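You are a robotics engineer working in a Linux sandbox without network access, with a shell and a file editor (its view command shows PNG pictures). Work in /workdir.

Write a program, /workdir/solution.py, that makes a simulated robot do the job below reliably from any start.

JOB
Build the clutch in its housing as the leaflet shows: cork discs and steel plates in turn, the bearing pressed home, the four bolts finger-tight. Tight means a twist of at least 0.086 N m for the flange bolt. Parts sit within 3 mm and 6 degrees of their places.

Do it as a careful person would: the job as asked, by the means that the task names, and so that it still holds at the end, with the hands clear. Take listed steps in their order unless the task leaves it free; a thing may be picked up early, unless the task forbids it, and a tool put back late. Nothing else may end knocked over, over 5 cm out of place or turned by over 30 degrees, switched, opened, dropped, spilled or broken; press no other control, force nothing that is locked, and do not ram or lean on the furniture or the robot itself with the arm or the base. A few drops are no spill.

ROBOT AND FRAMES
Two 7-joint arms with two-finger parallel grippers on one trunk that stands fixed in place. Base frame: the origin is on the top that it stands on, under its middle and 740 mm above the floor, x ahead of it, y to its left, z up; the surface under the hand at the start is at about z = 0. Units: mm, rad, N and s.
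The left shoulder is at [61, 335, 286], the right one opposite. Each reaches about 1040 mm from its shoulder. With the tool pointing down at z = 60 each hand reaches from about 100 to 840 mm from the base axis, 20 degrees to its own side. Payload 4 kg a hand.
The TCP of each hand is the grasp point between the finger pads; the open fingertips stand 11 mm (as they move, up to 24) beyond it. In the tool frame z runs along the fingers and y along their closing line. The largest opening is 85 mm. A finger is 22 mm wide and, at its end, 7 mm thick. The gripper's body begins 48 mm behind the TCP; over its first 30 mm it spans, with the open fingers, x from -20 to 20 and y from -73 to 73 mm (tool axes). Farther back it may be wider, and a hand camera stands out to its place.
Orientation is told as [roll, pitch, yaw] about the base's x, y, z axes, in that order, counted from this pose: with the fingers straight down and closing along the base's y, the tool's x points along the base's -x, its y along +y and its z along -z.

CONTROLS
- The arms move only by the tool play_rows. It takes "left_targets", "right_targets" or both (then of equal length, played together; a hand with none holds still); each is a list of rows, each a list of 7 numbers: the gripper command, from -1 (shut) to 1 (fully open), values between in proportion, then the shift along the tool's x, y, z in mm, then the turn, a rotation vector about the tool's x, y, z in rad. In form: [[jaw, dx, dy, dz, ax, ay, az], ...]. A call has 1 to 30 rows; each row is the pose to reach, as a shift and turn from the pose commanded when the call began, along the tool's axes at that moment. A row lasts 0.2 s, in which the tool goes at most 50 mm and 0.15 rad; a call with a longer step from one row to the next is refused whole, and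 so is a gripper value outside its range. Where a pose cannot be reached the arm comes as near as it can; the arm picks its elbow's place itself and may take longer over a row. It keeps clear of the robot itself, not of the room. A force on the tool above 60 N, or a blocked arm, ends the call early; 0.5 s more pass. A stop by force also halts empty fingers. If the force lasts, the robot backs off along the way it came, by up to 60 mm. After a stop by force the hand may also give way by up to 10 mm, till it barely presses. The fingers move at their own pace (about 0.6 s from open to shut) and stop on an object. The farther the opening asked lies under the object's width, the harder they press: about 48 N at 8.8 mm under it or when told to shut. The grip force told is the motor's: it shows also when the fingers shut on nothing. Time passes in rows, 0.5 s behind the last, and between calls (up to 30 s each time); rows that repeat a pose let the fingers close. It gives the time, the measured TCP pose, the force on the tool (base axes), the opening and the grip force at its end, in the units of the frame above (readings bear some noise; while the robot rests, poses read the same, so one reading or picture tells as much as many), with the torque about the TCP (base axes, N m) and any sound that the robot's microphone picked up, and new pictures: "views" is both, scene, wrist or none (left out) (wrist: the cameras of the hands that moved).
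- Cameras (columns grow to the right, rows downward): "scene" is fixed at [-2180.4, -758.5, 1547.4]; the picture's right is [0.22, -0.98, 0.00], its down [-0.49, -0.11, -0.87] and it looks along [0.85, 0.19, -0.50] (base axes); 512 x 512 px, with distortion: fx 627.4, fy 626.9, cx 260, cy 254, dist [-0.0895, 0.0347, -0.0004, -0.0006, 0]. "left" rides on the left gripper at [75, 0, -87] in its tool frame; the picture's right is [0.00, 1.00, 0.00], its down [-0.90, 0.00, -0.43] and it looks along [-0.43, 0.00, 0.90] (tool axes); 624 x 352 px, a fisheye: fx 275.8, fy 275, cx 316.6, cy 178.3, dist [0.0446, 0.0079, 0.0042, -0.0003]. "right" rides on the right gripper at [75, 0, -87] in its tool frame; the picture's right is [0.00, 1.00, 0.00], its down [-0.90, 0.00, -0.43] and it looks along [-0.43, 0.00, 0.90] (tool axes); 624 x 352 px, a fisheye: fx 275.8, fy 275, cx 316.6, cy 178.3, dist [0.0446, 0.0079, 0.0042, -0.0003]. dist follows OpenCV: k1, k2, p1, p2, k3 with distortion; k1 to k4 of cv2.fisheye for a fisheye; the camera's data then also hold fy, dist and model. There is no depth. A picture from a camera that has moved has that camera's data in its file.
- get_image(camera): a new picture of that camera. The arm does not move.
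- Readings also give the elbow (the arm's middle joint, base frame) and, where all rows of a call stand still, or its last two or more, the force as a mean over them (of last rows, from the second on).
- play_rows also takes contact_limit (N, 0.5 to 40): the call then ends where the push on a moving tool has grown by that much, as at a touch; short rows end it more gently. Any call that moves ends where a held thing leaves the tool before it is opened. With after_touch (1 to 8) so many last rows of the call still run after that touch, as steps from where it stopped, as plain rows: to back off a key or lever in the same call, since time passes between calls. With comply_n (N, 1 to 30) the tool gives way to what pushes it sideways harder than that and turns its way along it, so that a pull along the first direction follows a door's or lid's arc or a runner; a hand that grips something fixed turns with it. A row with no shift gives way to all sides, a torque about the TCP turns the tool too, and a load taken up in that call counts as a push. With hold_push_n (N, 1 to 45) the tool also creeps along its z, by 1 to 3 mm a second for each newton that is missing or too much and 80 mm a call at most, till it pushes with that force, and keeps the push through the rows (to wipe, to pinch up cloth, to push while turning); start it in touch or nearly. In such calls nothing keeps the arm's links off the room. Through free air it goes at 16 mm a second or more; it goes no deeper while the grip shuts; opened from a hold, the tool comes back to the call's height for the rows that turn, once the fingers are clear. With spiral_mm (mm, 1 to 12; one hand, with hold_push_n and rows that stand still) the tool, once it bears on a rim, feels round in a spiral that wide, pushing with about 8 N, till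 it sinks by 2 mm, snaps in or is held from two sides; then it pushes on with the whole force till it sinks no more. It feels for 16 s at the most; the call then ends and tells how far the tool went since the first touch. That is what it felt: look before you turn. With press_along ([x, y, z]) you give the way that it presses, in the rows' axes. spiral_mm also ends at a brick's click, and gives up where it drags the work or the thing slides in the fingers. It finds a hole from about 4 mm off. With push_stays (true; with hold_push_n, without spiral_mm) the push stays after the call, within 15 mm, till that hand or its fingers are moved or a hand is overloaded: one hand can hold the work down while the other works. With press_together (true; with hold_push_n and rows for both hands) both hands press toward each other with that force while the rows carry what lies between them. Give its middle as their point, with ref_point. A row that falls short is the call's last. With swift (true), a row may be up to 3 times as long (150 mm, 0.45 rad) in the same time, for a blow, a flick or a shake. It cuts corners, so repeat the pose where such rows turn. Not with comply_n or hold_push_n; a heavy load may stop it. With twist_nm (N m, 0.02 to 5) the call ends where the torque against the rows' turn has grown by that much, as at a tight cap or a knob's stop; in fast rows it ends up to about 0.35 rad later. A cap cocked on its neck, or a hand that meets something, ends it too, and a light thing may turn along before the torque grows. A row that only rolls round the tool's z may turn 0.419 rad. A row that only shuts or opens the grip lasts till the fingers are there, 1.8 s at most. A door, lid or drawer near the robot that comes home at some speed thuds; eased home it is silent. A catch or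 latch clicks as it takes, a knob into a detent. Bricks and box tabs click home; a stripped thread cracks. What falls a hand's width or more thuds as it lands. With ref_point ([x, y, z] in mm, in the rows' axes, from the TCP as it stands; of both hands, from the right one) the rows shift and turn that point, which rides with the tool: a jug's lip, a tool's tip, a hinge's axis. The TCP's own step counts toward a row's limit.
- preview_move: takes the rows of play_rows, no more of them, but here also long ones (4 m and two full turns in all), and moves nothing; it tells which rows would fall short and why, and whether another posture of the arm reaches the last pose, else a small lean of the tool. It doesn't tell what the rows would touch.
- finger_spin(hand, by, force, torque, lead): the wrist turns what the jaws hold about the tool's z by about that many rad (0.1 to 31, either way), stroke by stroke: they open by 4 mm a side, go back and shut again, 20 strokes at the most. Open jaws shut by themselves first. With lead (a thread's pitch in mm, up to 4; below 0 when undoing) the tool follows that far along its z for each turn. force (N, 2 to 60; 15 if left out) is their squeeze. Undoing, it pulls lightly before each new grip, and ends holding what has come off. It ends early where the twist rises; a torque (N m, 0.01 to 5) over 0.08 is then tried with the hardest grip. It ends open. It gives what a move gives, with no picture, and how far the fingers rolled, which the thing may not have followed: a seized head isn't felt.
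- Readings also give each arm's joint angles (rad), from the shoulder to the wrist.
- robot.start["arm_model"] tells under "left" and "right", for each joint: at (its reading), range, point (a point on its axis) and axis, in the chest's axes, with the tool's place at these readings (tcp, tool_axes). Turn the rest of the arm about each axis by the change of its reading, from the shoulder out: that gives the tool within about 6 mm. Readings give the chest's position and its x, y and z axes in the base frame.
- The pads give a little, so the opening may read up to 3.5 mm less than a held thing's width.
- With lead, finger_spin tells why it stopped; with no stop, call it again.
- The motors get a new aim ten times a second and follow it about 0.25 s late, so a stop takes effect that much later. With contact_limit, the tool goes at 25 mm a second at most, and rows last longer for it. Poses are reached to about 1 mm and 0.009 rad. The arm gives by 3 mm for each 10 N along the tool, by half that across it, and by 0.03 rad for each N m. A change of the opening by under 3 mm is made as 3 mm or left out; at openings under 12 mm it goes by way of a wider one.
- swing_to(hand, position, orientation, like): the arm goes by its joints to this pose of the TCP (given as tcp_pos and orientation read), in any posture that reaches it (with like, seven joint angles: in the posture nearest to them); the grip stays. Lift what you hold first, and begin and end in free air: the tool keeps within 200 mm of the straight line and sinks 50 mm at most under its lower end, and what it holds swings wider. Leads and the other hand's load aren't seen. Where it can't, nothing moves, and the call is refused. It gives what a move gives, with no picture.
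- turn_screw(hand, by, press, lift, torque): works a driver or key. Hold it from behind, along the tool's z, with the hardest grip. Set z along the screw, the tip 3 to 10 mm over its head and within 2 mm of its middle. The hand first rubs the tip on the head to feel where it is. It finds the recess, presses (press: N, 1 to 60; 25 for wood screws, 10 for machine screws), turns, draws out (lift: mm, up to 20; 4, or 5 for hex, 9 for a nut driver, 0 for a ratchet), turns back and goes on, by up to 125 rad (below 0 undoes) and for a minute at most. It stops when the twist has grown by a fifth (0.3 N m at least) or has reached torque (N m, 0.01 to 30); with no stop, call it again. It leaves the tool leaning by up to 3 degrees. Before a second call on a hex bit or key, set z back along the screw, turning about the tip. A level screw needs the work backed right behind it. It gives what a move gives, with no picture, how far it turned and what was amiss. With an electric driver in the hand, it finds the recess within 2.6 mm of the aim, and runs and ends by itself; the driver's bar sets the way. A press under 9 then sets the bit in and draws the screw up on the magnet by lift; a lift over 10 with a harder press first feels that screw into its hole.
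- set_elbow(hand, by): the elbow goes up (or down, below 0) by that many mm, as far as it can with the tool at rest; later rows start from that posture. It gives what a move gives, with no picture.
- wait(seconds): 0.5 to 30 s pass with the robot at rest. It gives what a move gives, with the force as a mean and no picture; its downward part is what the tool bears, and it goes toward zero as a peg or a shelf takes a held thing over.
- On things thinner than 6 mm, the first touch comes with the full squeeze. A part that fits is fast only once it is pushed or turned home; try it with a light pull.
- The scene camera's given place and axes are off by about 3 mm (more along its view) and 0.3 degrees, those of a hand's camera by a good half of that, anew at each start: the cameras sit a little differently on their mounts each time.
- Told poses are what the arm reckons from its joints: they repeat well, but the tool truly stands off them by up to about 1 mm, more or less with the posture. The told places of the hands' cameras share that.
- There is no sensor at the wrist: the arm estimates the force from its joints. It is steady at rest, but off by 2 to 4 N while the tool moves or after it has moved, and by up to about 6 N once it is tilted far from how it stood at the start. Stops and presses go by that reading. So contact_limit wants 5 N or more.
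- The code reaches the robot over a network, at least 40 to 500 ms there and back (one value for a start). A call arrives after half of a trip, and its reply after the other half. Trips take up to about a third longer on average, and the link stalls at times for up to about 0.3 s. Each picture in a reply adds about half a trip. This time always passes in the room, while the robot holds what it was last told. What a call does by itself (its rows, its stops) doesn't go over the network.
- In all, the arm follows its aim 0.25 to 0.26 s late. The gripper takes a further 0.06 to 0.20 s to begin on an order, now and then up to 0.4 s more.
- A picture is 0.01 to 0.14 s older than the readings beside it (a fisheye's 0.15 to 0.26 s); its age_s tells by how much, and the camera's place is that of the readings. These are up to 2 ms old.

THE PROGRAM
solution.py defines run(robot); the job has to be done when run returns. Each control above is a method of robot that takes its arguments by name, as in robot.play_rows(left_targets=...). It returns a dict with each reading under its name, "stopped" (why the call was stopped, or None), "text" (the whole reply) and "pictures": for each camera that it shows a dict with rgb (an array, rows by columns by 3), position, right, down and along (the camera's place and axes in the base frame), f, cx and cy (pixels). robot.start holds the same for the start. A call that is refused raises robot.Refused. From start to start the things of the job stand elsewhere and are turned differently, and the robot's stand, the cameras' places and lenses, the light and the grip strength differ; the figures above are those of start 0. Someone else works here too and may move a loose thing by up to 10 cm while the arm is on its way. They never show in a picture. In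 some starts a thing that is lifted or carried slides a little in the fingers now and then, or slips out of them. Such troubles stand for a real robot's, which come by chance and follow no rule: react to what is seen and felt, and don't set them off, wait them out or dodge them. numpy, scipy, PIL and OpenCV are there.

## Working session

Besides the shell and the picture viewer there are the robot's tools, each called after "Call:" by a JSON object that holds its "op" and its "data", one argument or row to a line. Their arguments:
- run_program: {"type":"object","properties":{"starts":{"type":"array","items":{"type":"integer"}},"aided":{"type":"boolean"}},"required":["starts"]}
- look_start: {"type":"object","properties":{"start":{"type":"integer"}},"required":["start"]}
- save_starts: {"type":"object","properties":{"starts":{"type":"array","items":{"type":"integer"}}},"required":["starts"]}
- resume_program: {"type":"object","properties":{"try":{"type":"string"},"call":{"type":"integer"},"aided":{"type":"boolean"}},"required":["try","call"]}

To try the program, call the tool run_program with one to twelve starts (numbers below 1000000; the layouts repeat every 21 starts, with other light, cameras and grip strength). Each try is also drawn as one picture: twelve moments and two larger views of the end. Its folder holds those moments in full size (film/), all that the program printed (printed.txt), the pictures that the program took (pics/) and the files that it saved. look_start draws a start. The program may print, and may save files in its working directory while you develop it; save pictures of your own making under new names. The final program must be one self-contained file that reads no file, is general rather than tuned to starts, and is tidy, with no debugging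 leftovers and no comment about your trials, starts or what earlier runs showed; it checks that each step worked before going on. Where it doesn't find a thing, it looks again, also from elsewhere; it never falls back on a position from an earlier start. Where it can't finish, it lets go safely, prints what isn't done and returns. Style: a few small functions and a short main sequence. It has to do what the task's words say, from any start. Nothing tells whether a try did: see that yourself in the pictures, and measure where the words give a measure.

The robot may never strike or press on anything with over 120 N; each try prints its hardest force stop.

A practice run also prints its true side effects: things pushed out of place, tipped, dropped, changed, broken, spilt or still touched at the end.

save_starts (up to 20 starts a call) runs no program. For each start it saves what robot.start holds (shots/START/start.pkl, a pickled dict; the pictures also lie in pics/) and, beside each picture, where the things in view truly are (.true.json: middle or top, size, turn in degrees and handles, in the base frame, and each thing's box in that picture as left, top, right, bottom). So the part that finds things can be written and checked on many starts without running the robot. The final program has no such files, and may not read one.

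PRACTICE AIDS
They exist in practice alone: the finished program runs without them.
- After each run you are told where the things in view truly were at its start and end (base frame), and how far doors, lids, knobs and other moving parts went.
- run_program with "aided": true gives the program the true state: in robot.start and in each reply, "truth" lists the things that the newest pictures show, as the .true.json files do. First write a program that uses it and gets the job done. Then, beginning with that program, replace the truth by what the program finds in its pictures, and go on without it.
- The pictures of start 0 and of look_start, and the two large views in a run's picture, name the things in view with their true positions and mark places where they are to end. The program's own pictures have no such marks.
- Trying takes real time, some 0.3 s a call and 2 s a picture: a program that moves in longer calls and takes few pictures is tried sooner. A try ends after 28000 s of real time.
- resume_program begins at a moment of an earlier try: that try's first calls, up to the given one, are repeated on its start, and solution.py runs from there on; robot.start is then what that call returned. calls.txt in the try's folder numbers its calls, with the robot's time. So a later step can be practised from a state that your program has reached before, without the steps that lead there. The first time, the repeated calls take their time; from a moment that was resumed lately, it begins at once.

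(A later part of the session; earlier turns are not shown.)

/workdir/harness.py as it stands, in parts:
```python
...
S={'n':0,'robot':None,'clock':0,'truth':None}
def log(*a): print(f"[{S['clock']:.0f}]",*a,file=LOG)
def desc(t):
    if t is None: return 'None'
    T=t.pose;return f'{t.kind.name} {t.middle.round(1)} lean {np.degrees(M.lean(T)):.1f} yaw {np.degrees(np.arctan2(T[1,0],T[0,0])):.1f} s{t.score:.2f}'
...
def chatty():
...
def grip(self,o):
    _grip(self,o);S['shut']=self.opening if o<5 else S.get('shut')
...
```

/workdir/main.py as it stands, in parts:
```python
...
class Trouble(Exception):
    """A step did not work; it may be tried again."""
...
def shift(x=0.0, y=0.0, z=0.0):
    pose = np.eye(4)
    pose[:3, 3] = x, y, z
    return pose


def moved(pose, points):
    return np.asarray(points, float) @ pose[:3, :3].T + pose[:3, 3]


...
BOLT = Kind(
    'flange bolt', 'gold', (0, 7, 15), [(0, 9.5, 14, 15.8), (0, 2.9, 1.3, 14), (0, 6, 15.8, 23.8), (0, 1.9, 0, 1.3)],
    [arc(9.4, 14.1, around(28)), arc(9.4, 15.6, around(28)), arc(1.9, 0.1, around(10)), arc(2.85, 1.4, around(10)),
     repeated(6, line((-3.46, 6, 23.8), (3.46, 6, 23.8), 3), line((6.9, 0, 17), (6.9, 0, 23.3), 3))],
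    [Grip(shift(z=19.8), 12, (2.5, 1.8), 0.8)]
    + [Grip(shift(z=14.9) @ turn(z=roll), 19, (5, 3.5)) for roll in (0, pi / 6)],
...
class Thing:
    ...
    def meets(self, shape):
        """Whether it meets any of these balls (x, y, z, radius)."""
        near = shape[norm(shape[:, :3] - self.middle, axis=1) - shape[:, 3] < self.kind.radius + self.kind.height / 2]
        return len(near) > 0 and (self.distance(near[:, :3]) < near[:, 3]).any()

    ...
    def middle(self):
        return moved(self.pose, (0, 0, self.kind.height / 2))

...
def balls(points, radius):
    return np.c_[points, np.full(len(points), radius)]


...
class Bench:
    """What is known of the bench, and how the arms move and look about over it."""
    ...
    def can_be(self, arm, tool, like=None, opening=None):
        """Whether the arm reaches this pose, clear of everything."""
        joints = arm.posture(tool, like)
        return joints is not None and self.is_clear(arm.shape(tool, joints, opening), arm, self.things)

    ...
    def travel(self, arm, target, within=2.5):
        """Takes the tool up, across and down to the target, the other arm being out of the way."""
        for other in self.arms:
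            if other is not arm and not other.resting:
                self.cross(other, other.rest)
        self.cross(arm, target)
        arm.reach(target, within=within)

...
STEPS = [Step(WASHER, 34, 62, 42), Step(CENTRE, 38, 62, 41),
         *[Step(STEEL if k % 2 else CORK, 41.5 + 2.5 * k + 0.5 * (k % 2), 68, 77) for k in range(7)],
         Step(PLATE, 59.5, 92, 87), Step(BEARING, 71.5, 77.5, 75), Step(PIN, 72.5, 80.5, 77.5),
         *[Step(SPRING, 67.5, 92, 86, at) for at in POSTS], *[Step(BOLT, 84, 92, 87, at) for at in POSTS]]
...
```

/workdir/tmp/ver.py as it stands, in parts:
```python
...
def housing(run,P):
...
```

```bash
cd /workdir; cat >> harness.py <<'EOF'
def bolt_drops(seed,plan_counts):
    """drops bolts over the springs again and again; plan_counts = drops for each bolt step"""
    rng=np.random.default_rng(seed);f=M.put_in;bi=M.build_in;rec=M.Bench.recognise;left=dict(zip([s for s in M.STEPS if s.kind is M.BOLT],plan_counts));stuck=[];S['idle']=0
    def g(b,s,plan):
        if s.kind is M.BOLT: log('RECOVERED after',S['idle']);S['idle']=0
        if left.get(s,0)>0:
            left[s]-=1;a=plan.arm;r,w=30*np.sqrt(rng.random()),rng.uniform(0,7)
            o=b.housing.middle[:2]+r*np.array([np.cos(w),np.sin(w)])-plan.end[:2,3]
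            for z in (96+rng.uniform(0,6),104,112,125):
                T=M.shift(*o,z-plan.end[2,3])@plan.end@np.linalg.inv(a.load.pose)
                if b.can_be(a,T,None,a.span+12) and not any(t.meets(M.balls(M.moved(T@a.load.pose,M.BOLT.body),2)) for t in b.things): break
            b.travel(a,T);log('DROP',desc(a.carried));a.grip(a.span+12);raise M.Trouble('dropped on purpose')
        return f(b,s,plan)
    def h(b,s):
        if s.kind is M.BOLT:
            S['idle']+=1
            if S['idle']>6: log('STUCK',S['last']);stuck.append(S['last']);S['idle']=1
            if len(stuck)>1: raise SystemError
        return bi(b,s)
    def r(b,k,*a,**kk):
        t=rec(b,k,*a,**kk)
        if t and k is M.BOLT:
            if any(np.linalg.norm(t.middle-p)<8 for p in stuck): return None
            S['last']=t.middle
        return t
    M.put_in,M.build_in,M.Bench.recognise=g,h,r
EOF
cat > solution.py <<'EOF'
import sys,os;sys.path.insert(0,'/workdir')
from harness import *
N=int(os.getcwd().split('start')[-1])
M.STEPS[:]=M.STEPS[1:2]+M.STEPS[9:19]
M.TRIES=50
chatty();S['cap']=4800
bolt_drops(N,(7,0,6))
@guarded
def run(robot): M.run(robot)
EOF
```

```text
(no output)
```

Call:
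{"op": "run_program", "data": {
  "starts": [378,379,380,384],
  "aided": true
}}

```text
start 378: the program ran to its end; ended at 4801 s after 2134 calls; force stops 0; side effects: none; picture: runs/036_start378/film.png
truly, at the start (base frame, mm): thrust washer middle [368.0, 175.0, 18.0], turned -90.0 degrees; clutch centre middle [370.0, -248.0, 27.0], turned -97.0 degrees; cork disc middle [196.0, -85.0, 14.0], turned -78.0 degrees; plain steel plate middle [205.0, -411.0, 13.0], turned -82.0 degrees; cork disc middle [196.0, 65.0, 14.0], turned -60.0 degrees; plain steel plate middle [207.0, -561.0, 13.0], turned -68.0 degrees; cork disc middle [346.0, -85.0, 14.0], turned -42.0 degrees; plain steel plate middle [355.0, -409.0, 13.0], turned -54.0 degrees; cork disc middle [346.0, 65.0, 14.0], turned -24.0 degrees; spring plate middle [93.0, -513.0, 9.0], turned -134.0 degrees; lifter pin middle [198.0, -561.0, 7.0], turned 105.0 degrees; green spring middle [287.0, 243.0, 12.0], turned 49.0 degrees; green spring middle [245.0, 239.0, 12.0], turned 136.0 degrees; green spring middle [81.0, -45.0, 12.0], turned -151.0 degrees; green spring middle [-10.0, 204.0, 12.0], turned -14.0 degrees; release bearing middle [433.0, -705.0, 5.0], turned -156.0 degrees
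truly, at the end (base frame, mm): thrust washer middle [368.0, 175.0, 18.0], turned -90.0 degrees; clutch centre middle [226.0, -250.0, 65.0], turned -91.0 degrees; cork disc middle [195.0, -81.0, 14.0], turned -79.0 degrees; plain steel plate middle [205.0, -411.0, 13.0], turned -82.0 degrees; cork disc middle [197.0, 70.0, 14.0], turned -60.0 degrees; plain steel plate middle [207.0, -561.0, 13.0], turned -68.0 degrees; cork disc middle [348.0, -79.0, 14.0], turned -42.0 degrees; plain steel plate middle [355.0, -409.0, 13.0], turned -54.0 degrees; cork disc middle [347.0, 71.0, 14.0], turned -24.0 degrees; spring plate middle [226.0, -250.0, 69.0], turned 89.0 degrees; lifter pin middle [226.0, -250.0, 80.0], turned -101.0 degrees; green spring middle [208.0, -267.0, 80.0], turned 16.0 degrees; green spring middle [209.0, -232.0, 79.0], turned -67.0 degrees; green spring middle [242.0, -267.0, 79.0], turned -76.0 degrees; green spring middle [245.0, -233.0, 80.0], turned 96.0 degrees; flange bolt middle [-119.0, -211.0, 8.0], turned 84.0 degrees

start 379: the program ran to its end; ended at 4800 s after 2415 calls; force stops 0; side effects: none; picture: runs/036_start379/film.png
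truly, at the start (base frame, mm): thrust washer middle [418.0, 425.0, 18.0], turned -90.0 degrees; clutch centre middle [435.0, -23.0, 27.0], turned -90.0 degrees; cork disc middle [246.0, 165.0, 14.0], turned -78.0 degrees; plain steel plate middle [244.0, -168.0, 13.0], turned -83.0 degrees; cork disc middle [246.0, 315.0, 14.0], turned -60.0 degrees; plain steel plate middle [243.0, -318.0, 13.0], turned -69.0 degrees; cork disc middle [396.0, 165.0, 14.0], turned -42.0 degrees; plain steel plate middle [394.0, -169.0, 13.0], turned -55.0 degrees; cork disc middle [396.0, 315.0, 14.0], turned -24.0 degrees; spring plate middle [137.0, -152.0, 9.0], turned 92.0 degrees; lifter pin middle [252.0, -182.0, 7.0], turned 44.0 degrees; green spring middle [212.0, 513.0, 12.0], turned 142.0 degrees; green spring middle [501.0, 287.0, 12.0], turned 88.0 degrees; green spring middle [585.0, 388.0, 12.0], turned -111.0 degrees; green spring middle [351.0, 496.0, 12.0], turned -172.0 degrees; release bearing middle [540.0, -216.0, 5.0], turned 41.0 degrees
truly, at the end (base frame, mm): thrust washer middle [418.0, 425.0, 18.0], turned -90.0 degrees; clutch centre middle [276.0, 0.0, 65.0], turned -88.0 degrees; cork disc middle [246.0, 165.0, 14.0], turned -78.0 degrees; plain steel plate middle [244.0, -168.0, 13.0], turned -83.0 degrees; cork disc middle [246.0, 315.0, 14.0], turned -60.0 degrees; plain steel plate middle [243.0, -318.0, 13.0], turned -69.0 degrees; cork disc middle [396.0, 165.0, 14.0], turned -42.0 degrees; plain steel plate middle [395.0, -168.0, 13.0], turned -56.0 degrees; cork disc middle [396.0, 315.0, 14.0], turned -24.0 degrees; spring plate middle [276.0, 0.0, 69.0], turned 91.0 degrees; lifter pin middle [276.0, 0.0, 80.0], turned 57.0 degrees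; green spring middle [293.0, -17.0, 79.0], turned 135.0 degrees; green spring middle [260.0, -18.0, 80.0], turned 40.0 degrees; green spring middle [292.0, 18.0, 80.0], turned -111.0 degrees; green spring middle [259.0, 17.0, 79.0], turned 71.0 degrees; release bearing middle [276.0, 0.0, 75.0], turned 85.0 degrees

start 380: the program ran to its end; ended at 4816 s after 2011 calls; force stops 0; side effects: none; picture: runs/036_start380/film.png
truly, at the start (base frame, mm): thrust washer middle [411.0, 132.0, 18.0], turned -93.0 degrees; clutch centre middle [413.0, -302.0, 27.0], turned -90.0 degrees; cork disc middle [246.0, -135.0, 14.0], turned -78.0 degrees; plain steel plate middle [248.0, -460.0, 13.0], turned -80.0 degrees; cork disc middle [246.0, 15.0, 14.0], turned -60.0 degrees; plain steel plate middle [254.0, -610.0, 13.0], turned -66.0 degrees; cork disc middle [396.0, -135.0, 14.0], turned -42.0 degrees; plain steel plate middle [397.0, -454.0, 13.0], turned -52.0 degrees; cork disc middle [396.0, 15.0, 14.0], turned -24.0 degrees; spring plate middle [167.0, -494.0, 17.0], turned -87.0 degrees; lifter pin middle [309.0, -637.0, 10.0], turned 27.0 degrees; green spring middle [411.0, 225.0, 12.0], turned -125.0 degrees; green spring middle [339.0, 204.0, 12.0], turned -108.0 degrees; green spring middle [581.0, -49.0, 12.0], turned -64.0 degrees; green spring middle [50.0, 201.0, 12.0], turned -53.0 degrees; release bearing middle [474.0, -625.0, 5.0], turned 64.0 degrees
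truly, at the end (base frame, mm): thrust washer middle [411.0, 132.0, 18.0], turned -93.0 degrees; clutch centre middle [276.0, -300.0, 65.0], turned -91.0 degrees; cork disc middle [246.0, -135.0, 14.0], turned -78.0 degrees; plain steel plate middle [248.0, -460.0, 13.0], turned -80.0 degrees; cork disc middle [246.0, 15.0, 14.0], turned -60.0 degrees; plain steel plate middle [254.0, -610.0, 13.0], turned -66.0 degrees; cork disc middle [396.0, -135.0, 14.0], turned -42.0 degrees; plain steel plate middle [397.0, -454.0, 13.0], turned -52.0 degrees; cork disc middle [396.0, 15.0, 14.0], turned -24.0 degrees; spring plate middle [276.0, -300.0, 69.0], turned -91.0 degrees; lifter pin middle [276.0, -300.0, 80.0], turned -41.0 degrees; green spring middle [259.0, -283.0, 79.0], turned 166.0 degrees; green spring middle [293.0, -318.0, 79.0], turned -35.0 degrees; green spring middle [293.0, -283.0, 80.0], turned -83.0 degrees; green spring middle [259.0, -318.0, 80.0], turned -102.0 degrees; release bearing middle [276.0, -300.0, 75.0], turned 139.0 degrees

start 384: the program ran to its end; ended at 4560 s after 2065 calls; force stops 0; side effects: none; picture: runs/036_start384/film.png
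truly, at the start (base frame, mm): thrust washer middle [418.0, 325.0, 18.0], turned -90.0 degrees; clutch centre middle [424.0, -112.0, 27.0], turned -81.0 degrees; cork disc middle [246.0, 65.0, 14.0], turned -78.0 degrees; plain steel plate middle [245.0, -266.0, 13.0], turned -86.0 degrees; cork disc middle [246.0, 215.0, 14.0], turned -60.0 degrees; plain steel plate middle [238.0, -416.0, 13.0], turned -72.0 degrees; cork disc middle [396.0, 65.0, 14.0], turned -42.0 degrees; plain steel plate middle [395.0, -274.0, 13.0], turned -58.0 degrees; cork disc middle [396.0, 215.0, 14.0], turned -24.0 degrees; spring plate middle [336.0, -392.0, 22.0], turned 112.0 degrees; lifter pin middle [252.0, -329.0, 9.0], turned -150.0 degrees; green spring middle [148.0, 390.0, 12.0], turned 50.0 degrees; green spring middle [409.0, 401.0, 12.0], turned -80.0 degrees; green spring middle [87.0, 250.0, 12.0], turned 156.0 degrees; green spring middle [611.0, 152.0, 12.0], turned -125.0 degrees; release bearing middle [513.0, -555.0, 5.0], turned 115.0 degrees
truly, at the end (base frame, mm): thrust washer middle [418.0, 325.0, 18.0], turned -90.0 degrees; clutch centre middle [276.0, -100.0, 65.0], turned -92.0 degrees; cork disc middle [251.0, 73.0, 14.0], turned -77.0 degrees; plain steel plate middle [245.0, -266.0, 13.0], turned -86.0 degrees; cork disc middle [249.0, 223.0, 14.0], turned -59.0 degrees; plain steel plate middle [237.0, -416.0, 13.0], turned -72.0 degrees; cork disc middle [401.0, 75.0, 14.0], turned -41.0 degrees; plain steel plate middle [395.0, -274.0, 13.0], turned -58.0 degrees; cork disc middle [399.0, 225.0, 14.0], turned -23.0 degrees; spring plate middle [276.0, -100.0, 69.0], turned -2.0 degrees; lifter pin middle [276.0, -100.0, 80.0], turned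 -108.0 degrees; green spring middle [259.0, -116.0, 79.0], turned 51.0 degrees; green spring middle [259.0, -82.0, 79.0], turned 177.0 degrees; green spring middle [292.0, -117.0, 79.0], turned 159.0 degrees; green spring middle [294.0, -83.0, 80.0], turned 158.0 degrees; release bearing middle [276.0, -100.0, 75.0], turned 136.0 degrees
The clutch is built.
```

```bash
cd /workdir; ls; ./lg '036_start*' 0 9999 'DROP|RECOVERED|STUCK|DRAG|TROUBLE' 60
```

```text
__pycache__
build.sh
dev.py
exp.py
harness.py
lab.py
lg
main.py
old
pics
runs
shots
solution.py
src
start0
tmp
xp.py
## 036_start378
[514] TROUBLE in pick_up the bearing is no longer there
[1174] RECOVERED after 1
[1175] TROUBLE in build_in the bolt slipped out
[1226] DRAG True bolt [242.1 -705.9 10.3] lean 112.0 yaw 123.7 s0.59
[1299] RECOVERED after 2
[1316] DROP bolt [226.4 -246.5 112.1] lean 0.2 yaw -113.4 s0.00
[1318] TROUBLE in build_in dropped on purpose
[1411] DRAG True bolt [271.4 -164.9 10.3] lean 112.0 yaw -135.1 s0.61
[1448] DRAG True bolt [270.3 -152.2 11.9] lean 180.0 yaw -177.5 s0.82
[1482] TROUBLE in pick_up the bolt is no longer there
[1598] RECOVERED after 5
[1617] DROP bolt [225.9 -219.6 108.3] lean 0.0 yaw 44.4 s0.00
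[1618] TROUBLE in build_in dropped on purpose
[1690] RECOVERED after 1
[1694] DROP bolt [249.5 -268.5 110.9] lean 0.1 yaw 43.9 s0.00
[1696] TROUBLE in build_in dropped on purpose
[2088] RECOVERED after 2
[2100] DROP bolt [247.3 -228. 111.4] lean 0.3 yaw -113.4 s0.00
[2102] TROUBLE in build_in dropped on purpose
[2218] DRAG True bolt [189.6 -425. 10.3] lean 112.0 yaw -162.9 s0.70
[2274] DRAG True bolt [189.7 -424.6 10.3] lean 112.0 yaw -164.0 s0.74
[2332] DRAG True bolt [197.7 -426. 10.3] lean 112.0 yaw -161.0 s0.65
[2399] RECOVERED after 4
[2405] TROUBLE in build_in the bolt slipped out
[2539] RECOVERED after 2
[2554] DROP bolt [234.2 -248.4 110.3] lean 0.3 yaw 66.6 s0.00
[2556] TROUBLE in build_in dropped on purpose
[2621] DRAG True bolt [250. -247.1 76.6] lean 112.2 yaw 166.4 s0.78
[2752] RECOVERED after 3
[3551] TROUBLE in find the bolt was not found
[3704] DRAG True bolt [250.2 -711.3 11.9] lean 180.0 yaw 177.3 s0.48
[3745] DRAG True bolt [235.9 -725.2 7.5] lean 62.5 yaw 19.5 s0.66
[3785] RECOVERED after 4
[4304] RECOVERED after 1
[4326] DROP bolt [226.8 -258.6 115.5] lean 0.0 yaw -135.9 s0.00
[4327] TROUBLE in build_in dropped on purpose
[4528] RECOVERED after 2
[4544] DROP bolt [223.8 -232.9 113.3] lean 0.2 yaw 156.6 s0.00
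[4545] TROUBLE in build_in dropped on purpose
[4764] RECOVERED after 3
[4790] DROP bolt [220.8 -276.1 107.8] lean 0.0 yaw -135.9 s0.00
[4791] TROUBLE in build_in dropped on purpose
## 036_start379
[492] DRAG True pin [251.8 -182.2 6.5] lean 68.0 yaw 102.7 s0.74
[681] TROUBLE in put_in the spring slipped out
[976] RECOVERED after 1
[993] DROP bolt [260.5 -17.7 108. ] lean 0.2 yaw -66.8 s0.00
[995] TROUBLE in build_in dropped on purpose
[1051] RECOVERED after 1
[1056] DROP bolt [294.2 4.9 108.8] lean 0.1 yaw -44.6 s0.00
[1057] TROUBLE in build_in dropped on purpose
[1200] RECOVERED after 2
[1217] DROP bolt [276.1 -5. 112.9] lean 0.0 yaw -179.2 s0.00
[1218] TROUBLE in build_in dropped on purpose
[1297] DRAG True bolt [274.8 -24.7 78.8] lean 31.6 yaw 143.5 s0.67
[1370] RECOVERED after 2
[1380] TROUBLE in build_in the right arm has no clear way
[1479] RECOVERED after 2
[1497] DROP bolt [249.4 -5.2 111.5] lean 0.1 yaw -66.9 s0.00
[1498] TROUBLE in build_in dropped on purpose
[1569] RECOVERED after 1
[1583] DROP bolt [293.2 -0.5 111.3] lean 0.2 yaw 135.6 s0.00
[1585] TROUBLE in build_in dropped on purpose
[1733] RECOVERED after 2
[1753] DROP bolt [253.3 -8.2 113. ] lean 0.0 yaw -179.3 s0.00
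[1754] TROUBLE in build_in dropped on purpose
[1937] RECOVERED after 1
[2382] RECOVERED after 1
[2387] TROUBLE in put_in the bolt slipped out
[2516] RECOVERED after 2
[2517] TROUBLE in put_in the bolt slipped out
[2642] RECOVERED after 2
[3408] TROUBLE in find the bolt was not found
[3788] TROUBLE in find the bolt was not found
[4186] TROUBLE in find the bolt was not found
[4535] TROUBLE in find the bolt was not found
## 036_start380
[976] DRAG True pin [308.7 -635. 6.5] lean 68.0 yaw -118.8 s0.41
[1030] DRAG True pin [310.1 -627.7 8.5] lean 180.0 yaw -173.4 s0.67
[1109] TROUBLE in put_down the pin slipped out
[1989] RECOVERED after 1
[2007] DROP bolt [289.8 -297.2 111.9] lean 0.0 yaw 133.7 s0.00
[2009] TROUBLE in build_in dropped on purpose
[2261] TROUBLE in put_down the bolt slipped out
[2340] RECOVERED after 4
[2355] TROUBLE in build_in the bolt slipped out
[2584] RECOVERED after 3
[2601] DROP bolt [296.1 -290.7 110.8] lean 0.1 yaw 111.1 s0.00
[2603] TROUBLE in build_in dropped on purpose
[2696] RECOVERED after 1
[2719] DROP bolt [263.6 -309.1 112.4] lean 0.0 yaw 111.1 s0.00
[2720] TROUBLE in build_in dropped on purpose
[2836] DRAG True bolt [175. -272.4 11.9] lean 180.0 yaw -177.2 s0.76
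[2889] DRAG True bolt [176.5 -278. 11.9] lean 180.0 yaw 172.1 s0.80
[2944] DRAG True bolt [177.6 -278.7 11.9] lean 180.0 yaw 176.2 s0.80
[3167] RECOVERED after 6
[3183] DROP bolt [251. -295.7 112. ] lean 0.0 yaw 88.7 s0.00
[3185] TROUBLE in build_in dropped on purpose
[3259] RECOVERED after 1
[3275] DROP bolt [273.2 -319. 112.5] lean 0.4 yaw 88.9 s0.00
[3277] TROUBLE in build_in dropped on purpose
[3363] DRAG True bolt [275.4 -322.5 85.7] lean 180.0 yaw 176.1 s0.67
[3433] RECOVERED after 2
[3454] DROP bolt [256.2 -285.9 110.2] lean 0.4 yaw 111.5 s0.00
[3455] TROUBLE in build_in dropped on purpose
[3537] RECOVERED after 1
[4016] RECOVERED after 2
[4280] TROUBLE in tighten the right arm fell short
[4524] RECOVERED after 1
[4547] DROP bolt [265.9 -313.9 108.1] lean 0.2 yaw 88.5 s0.00
[4548] TROUBLE in build_in dropped on purpose
[4595] DRAG False bolt [257.3 -302.5 78.8] lean 112.0 yaw -87.4 s0.48
[4595] TROUBLE in build_in no grasp was found for the bolt
[4731] DRAG False bolt [256.9 -302.1 78.8] lean 112.0 yaw -84.7 s0.58
[4731] TROUBLE in build_in no grasp was found for the bolt
[4783] DRAG False bolt [256.9 -302.2 78.8] lean 112.0 yaw -87.1 s0.49
[4783] TROUBLE in build_in no grasp was found for the bolt
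## 036_start384
[525] DRAG True pin [251.2 -330.5 8.5] lean 180.0 yaw -180.0 s0.52
[1074] RECOVERED after 1
[1088] DROP bolt [293.8 -90.7 111.6] lean 0.1 yaw 157.2 s0.00
[1090] TROUBLE in build_in dropped on purpose
[1160] DRAG True bolt [310.4 -99.5 78.8] lean 112.0 yaw 94.8 s0.70
[1212] RECOVERED after 2
[1226] DROP bolt [257.2 -118.8 109.9] lean 0.2 yaw -112.5 s0.00
[1228] TROUBLE in build_in dropped on purpose
[1338] RECOVERED after 2
[1353] DROP bolt [271.6 -99.2 116. ] lean 0.4 yaw -90.1 s0.00
[1354] TROUBLE in build_in dropped on purpose
[1492] RECOVERED after 2
[1511] DROP bolt [302.7 -94.8 109.5] lean 0.2 yaw 90.0 s0.00
[1512] TROUBLE in build_in dropped on purpose
[1608] RECOVERED after 1
[1624] DROP bolt [274.3 -69.4 110.7] lean 0.1 yaw -44.9 s0.00
[1626] TROUBLE in build_in dropped on purpose
[1761] RECOVERED after 2
[1781] DROP bolt [280.2 -97.4 109.2] lean 0.1 yaw 89.9 s0.00
[1782] TROUBLE in build_in dropped on purpose
[1950] RECOVERED after 2
[1970] DROP bolt [251.8 -90.1 112.6] lean 0.1 yaw -45.0 s0.00
[1971] TROUBLE in build_in dropped on purpose
[2115] RECOVERED after 2
[2484] RECOVERED after 1
[2870] RECOVERED after 1
[2886] DROP bolt [272.4 -80.4 113.5] lean 0.3 yaw -180.0 s0.00
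[2888] TROUBLE in build_in dropped on purpose
[2965] DRAG True bolt [298.4 -6.4 10.3] lean 112.0 yaw -79.9 s0.71
[3028] TROUBLE in pick_up the fingers missed the bolt 18.8
[3077] TROUBLE in pick_up the fingers missed the bolt 18.4
[3138] TROUBLE in pick_up the fingers missed the bolt 5.2
[3154] DRAG False bolt [305.3 2.7 11.9] lean 180.0 yaw 102.5 s0.78
[3154] TROUBLE in build_in no grasp was found for the bolt
[3256] STUCK [305.64 2.6 11.9 ]
[3298] TROUBLE in pick_up the bolt is no longer there
[3341] RECOVERED after 2
[3354] DROP bolt [279.2 -76.6 124. ] lean 0.1 yaw 67.3 s0.00
[3355] TROUBLE in build_in dropped on purpose
[3409] DRAG False bolt [298.5 -11.3 10.3] lean 112.0 yaw 175.3 s0.67
[3409] TROUBLE in build_in no grasp was found for the bolt
[3475] DRAG True bolt [299. -11.2 10.3] lean 112.0 yaw 175.6 s0.66
[3711] RECOVERED after 4
[3723] TROUBLE in build_in the right arm has no clear way
[3775] RECOVERED after 1
[3787] DROP bolt [293.6 -76.8 110.6] lean 0.4 yaw 67.5 s0.00
[3788] TROUBLE in build_in dropped on purpose
[3938] RECOVERED after 2
[3957] DROP bolt [296.9 -82.3 109. ] lean 0.1 yaw -112.4 s0.00
[3958] TROUBLE in build_in dropped on purpose
[4165] RECOVERED after 1
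[4183] DROP bolt [276.3 -83.7 113.3] lean 0.1 yaw 134.7 s0.00
[4184] TROUBLE in build_in dropped on purpose
[4267] RECOVERED after 1
```

```bash
cd /workdir; cat solution.py; diff main.py old/main_034.py
```

```text
import sys,os;sys.path.insert(0,'/workdir')
from harness import *
N=int(os.getcwd().split('start')[-1])
M.STEPS[:]=M.STEPS[1:2]+M.STEPS[9:19]
M.TRIES=50
chatty();S['cap']=4800
bolt_drops(N,(7,0,6))
@guarded
def run(robot): M.run(robot)
661,665d660
< def has_slid(load, view):
<     """Whether a view in the tool's frame no longer shows a held part as it was taken."""
<     return fit(load, [view], [], (0.5, 0.5, 0.5, 0.04, 0.04, 0.04), (2, 1.5, 1.5)).score < 0.45
< 
< 
1365,1366c1360
<             view = look_at_load(arm)
<             end = clutch_as_seen(bench, [view], step.kind, [arm.carried]) @ plan.end
---
>             end = clutch_as_seen(bench, [look_at_load(arm)], step.kind, [arm.carried]) @ plan.end
1370,1371d1363
<             if step.kind is BOLT and has_slid(arm.load, view.from_tool()):
<                 break
1426,1439d1417
< def ways_to_drag(bench, thing, heights):
<     """Level shifts of the thing to where a hand gets round it, those with the least in their way first."""
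<     body, ways = balls(thing.body + 2 * UP, 0), []
<     for distance, angle in product((14, 25, 40), around(12)):
<         way = distance * np.array([cos(angle), sin(angle), 0, 0])
<         path = np.vstack([body + share * way for share in np.linspace(0.1, 1, 10)])
<         depth = -min(0, *(other.distance(path[:, :3]).min() for other in bench.things))
<         if not touching(body + way, heights, 0) and not any(other.meets(body + way) for other in bench.things):
<             ways.append((depth + distance / 12 + bench.chance.random(), shift(*way[:3])))
<     for _, way in sorted(ways, key=first):
<         if can_take(bench, Thing(thing.kind, way @ thing.pose), heights):
<             yield way
< 
< 
1442,1445c1420,1427
<     top = thing.body[thing.body[:, 2] > thing.body[:, 2].max() - 0.4].mean(0)
<     arm, tool = over_top(bench, top - 2.5 * UP, 0, around(16), (0, -0.35, 0.35, -0.7, 0.7))
<     for way in ways_to_drag(bench, thing, clutter(views, thing)) if arm and thing.kind.radius < 50 else ():
<         if bench.can_be(arm, way @ tool, None, 0):
---
>     heights, top = clutter(views, thing), thing.body[thing.body[:, 2] > thing.body[:, 2].max() - 0.4].mean(0)
>     arm, tool = over_top(bench, top, 0, around(16), (0, -0.35, 0.35, -0.7, 0.7))
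>     for distance, angle in product((14, 25, 40), around(8)) if arm and thing.kind.radius < 50 else ():
>         way = shift(distance * cos(angle), distance * sin(angle))
>         there = Thing(thing.kind, way @ thing.pose)
>         body = balls(there.body + 2 * UP, 0.5)
>         if ((heights(body[:, :3]) < body[:, 2]).all() and not any(other.meets(body) for other in bench.things)
>                 and bench.can_be(arm, way @ tool, None, 0) and can_take(bench, there, heights)):
1447,1448c1429,1430
<             bench.travel(arm, shift(z=12) @ tool)
<             arm.move(shift(z=-0.5) @ tool, 3, contact_limit=6)
---
>             bench.travel(arm, shift(z=10) @ tool)
>             arm.move(shift(z=-3) @ tool, 3, contact_limit=6)
```

```bash
cd /workdir; cp old/main_034.py solution.py; ls runs | tail -8; ./lg '036_start379' 2380 3500 '' 70
```

```text
034_start1063
034_start1064
034_start1066
035_start1050
036_start378
036_start379
036_start380
036_start384
[2382] picked v 229 w 18.8
[2382] RECOVERED after 1
[2387] TROUBLE in put_in the bolt slipped out
[2387] PRINT Trying again: the bolt slipped out
[2387] FREE right False bolt [376.4 -211.6 241. ] lean 30.2 yaw -127.2 s0.00
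[2387] let go at bolt [376.4 -211.6 241. ] lean 30.2 yaw -127.2 s0.00 F [-1.9 1.5 -1.6]
[2394] === build bolt 84 built 9 cpu 482
[2408] recognise bolt [376. -212. 14.] [230, 231, 232] bolt [314.1 -195.3 11.9] lean 180.0 yaw -12.7 s0.85 TRUE [314.0, -196.0, 12.0] yaw 30.0 tilt 180 4.6s
[2426] recognise bolt [314. -195. 12.] [233, 234, 235] bolt [313.9 -195.4 11.9] lean 180.0 yaw 178.8 s0.82 4.7s
[2426] plan None 0.3s
[2426] set aside bolt [313.9 -195.4 11.9] lean 180.0 yaw 178.8 s0.82
[2426] plan right w19 o31 tip0.6 tilt30u>tilt49 end[125.7 -45.9 25.5] c3.7 1.6s
[2426] plan None 2.9s
[2426] plan right w19 o31 tip0.7 tilt15u>tilt59 end[484.6 94. 16.5] c2.4 1.7s
[2426] plan None 1.5s
[2426] plan right w19 o31 tip0.7 tilt15u>tilt59 end[529.7 -191.9 16.5] c2.4 1.1s
[2426] plan right w19 o31 tip0.9 tilt16u>tilt90 end[293. -16.4 85.7] c2.6 0.9s
[2460] picked v 236 w 18.8
[2478] let go at bolt [524.2 -181.9 13.3] lean 106.7 yaw 119.4 s0.00 F [-0.6 2.5 -2. ]
[2480] put down [530. -192. 17.]
[2480] === build bolt 84 built 9 cpu 503
[2495] recognise bolt [524. -182. 14.] [237, 238, 239] bolt [524. -181. 10.3] lean 112.0 yaw -112.8 s0.72 TRUE [524.0, -181.0, 10.0] yaw -180.0 tilt 112 4.9s
[2495] plan right w19 o31 tip-0.1 tilt22u>tilt90 end[293. -16.4 85.7] c3.5 1.4s
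[2516] picked v 240 w 18.8
[2516] RECOVERED after 2
[2517] TROUBLE in put_in the bolt slipped out
[2517] PRINT Trying again: the bolt slipped out
[2517] FREE right False bolt [407.7 -312.6 282.5] lean 93.6 yaw 103.2 s0.00
[2517] let go at bolt [407.7 -312.6 282.5] lean 93.6 yaw 103.2 s0.00 F [0.5 -0.3 -0.8]
[2524] === build bolt 84 built 9 cpu 510
[2538] recognise bolt [408. -313. 14.] [241, 242, 243] bolt [468.9 -274. 10.3] lean 112.0 yaw -28.1 s0.72 TRUE [469.0, -274.0, 10.0] yaw -27.0 tilt 112 5.7s
[2556] recognise bolt [469. -274. 10.] [244, 245, 246] bolt [469.4 -273.8 10.3] lean 112.0 yaw -28.4 s0.84 TRUE [469.0, -274.0, 10.0] yaw -27.0 tilt 112 5.4s
[2556] plan None 1.2s
[2556] set aside bolt [469.4 -273.8 10.3] lean 112.0 yaw -28.4 s0.84
[2556] plan right w19 o31 tip2.7 tilt8u>tilt31u end[114.3 -26.1 19.6] c1.7 2.9s
[2556] plan left w19 o31 tip0.1 tilt31u>tilt75 end[293. -16.4 86.7] c4.0 1.2s
[2580] picked v 247 w 18.8
[2589] let go at bolt [119.9 -35.7 16.2] lean 106.3 yaw -159.3 s0.00 F [0.9 -0.3 -0.9]
[2592] put down [114. -26. 20.]
[2592] === build bolt 84 built 9 cpu 529
[2608] recognise bolt [120. -36. 14.] [248, 249, 250] bolt [112.7 -42.1 10.2] lean 106.4 yaw 136.7 s0.63 TRUE [113.0, -42.0, 10.0] yaw 56.0 tilt 106 4.9s
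[2608] plan left w19 o31 tip0.1 tilt31u>tilt75 end[293. -16.4 86.7] c4.0 0.9s
[2642] picked v 251 w 18.4
[2642] RECOVERED after 2
[2661] load v 252 w 18.4 [0. 0. 0.] [0. 0. 0.] bolt [292.6 -16.9 118. ] lean 0.2 yaw 68.4 s0.00 TRUE [259.0, 18.0, 89.0] yaw 160.0 tilt 0
[2661] clutch v 252 [-0.4 -0.3 0. ] [0. -0. -0.3]
[2666] load v 253 w 18.4 [0. 0. 0.] [0. 0. 0.] bolt [293.8 -16.7 110.4] lean 0.2 yaw 67.3 s0.00 TRUE [293.0, -18.0, 108.0] yaw -56.0 tilt 2
[2666] clutch v 253 [-0.2 -0.2 -0.1] [0. 0. -0.2]
[2672] let go at bolt [293.5 -15.9 98.2] lean 0.3 yaw 68.0 s0.00 F [0.9 1.4 -4.2]
[2690] clutch v 255 [0.7 0. -0.5] [-0. 0.1 -1.1]
[2690] seat v 255 bolt [292.8 -17. 95. ] lean 0.4 yaw 89.5 s0.87 0.2s
[2690] HOME
[2690] === tighten
[2701] clutch v 256 [0.5 0.1 -0.2] [0. -0. -1.5]
[2898] ! left the twist at the wrist rose to the torque asked for [] p [292.2 -18.2 119.2] F [0. 0.7 -0.3] w 20.8
[2913] ! left the twist at the wrist rose to the torque asked for [] p [292.4 -15.9 118.2] F [0. 0. -0.3] w 20.8
[2928] ! left the twist at the wrist rose to the torque asked for [] p [291. -16.2 118.7] F [0.1 0.1 -0.7] w 20.8
[2941] ! left the twist at the wrist rose to the torque asked for [] p [291.6 -15.5 118.5] F [-0.5 0.5 -0.6] w 21.2
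[2955] ! left the twist at the wrist rose to the torque asked for [] p [291.5 -15.2 119. ] F [-0.1 0.6 -1.3] w 20.8
[2956] tighten done
[2964] clutch v 258 [0.7 -0.4 -0.7] [-0. -0. 1.4]
[2964] seat v 258 pin [276.1 1.2 79.3] lean 0.2 yaw 92.0 s0.50 TRUE [276.0, 1.0, 80.0] yaw 57.0 tilt 0 0.2s
[2964] seat v 258 spring [259.8 -16.5 79. ] lean 0.0 yaw 92.0 s0.00 TRUE [260.0, -18.0, 80.0] yaw 40.0 tilt 0 0.1s
[2964] seat v 258 spring [292.6 18.6 79. ] lean 0.0 yaw 92.0 s0.00 TRUE [292.0, 18.0, 80.0] yaw -111.0 tilt 0 0.0s
[2964] === build bolt 84 built 10 cpu 545
[2978] recognise bolt [262. -92. 19.] [259, 260, 261] None 7.3s
[3002] recognise bolt [422. 438. 19.] [262, 263, 264] None 9.9s
[3025] recognise bolt [410. 412. 19.] [265, 266, 267] None 17.5s
[3025] survey 268
[3098] recognise bolt [78. 276. 19.] [] None 0.0s
...
```

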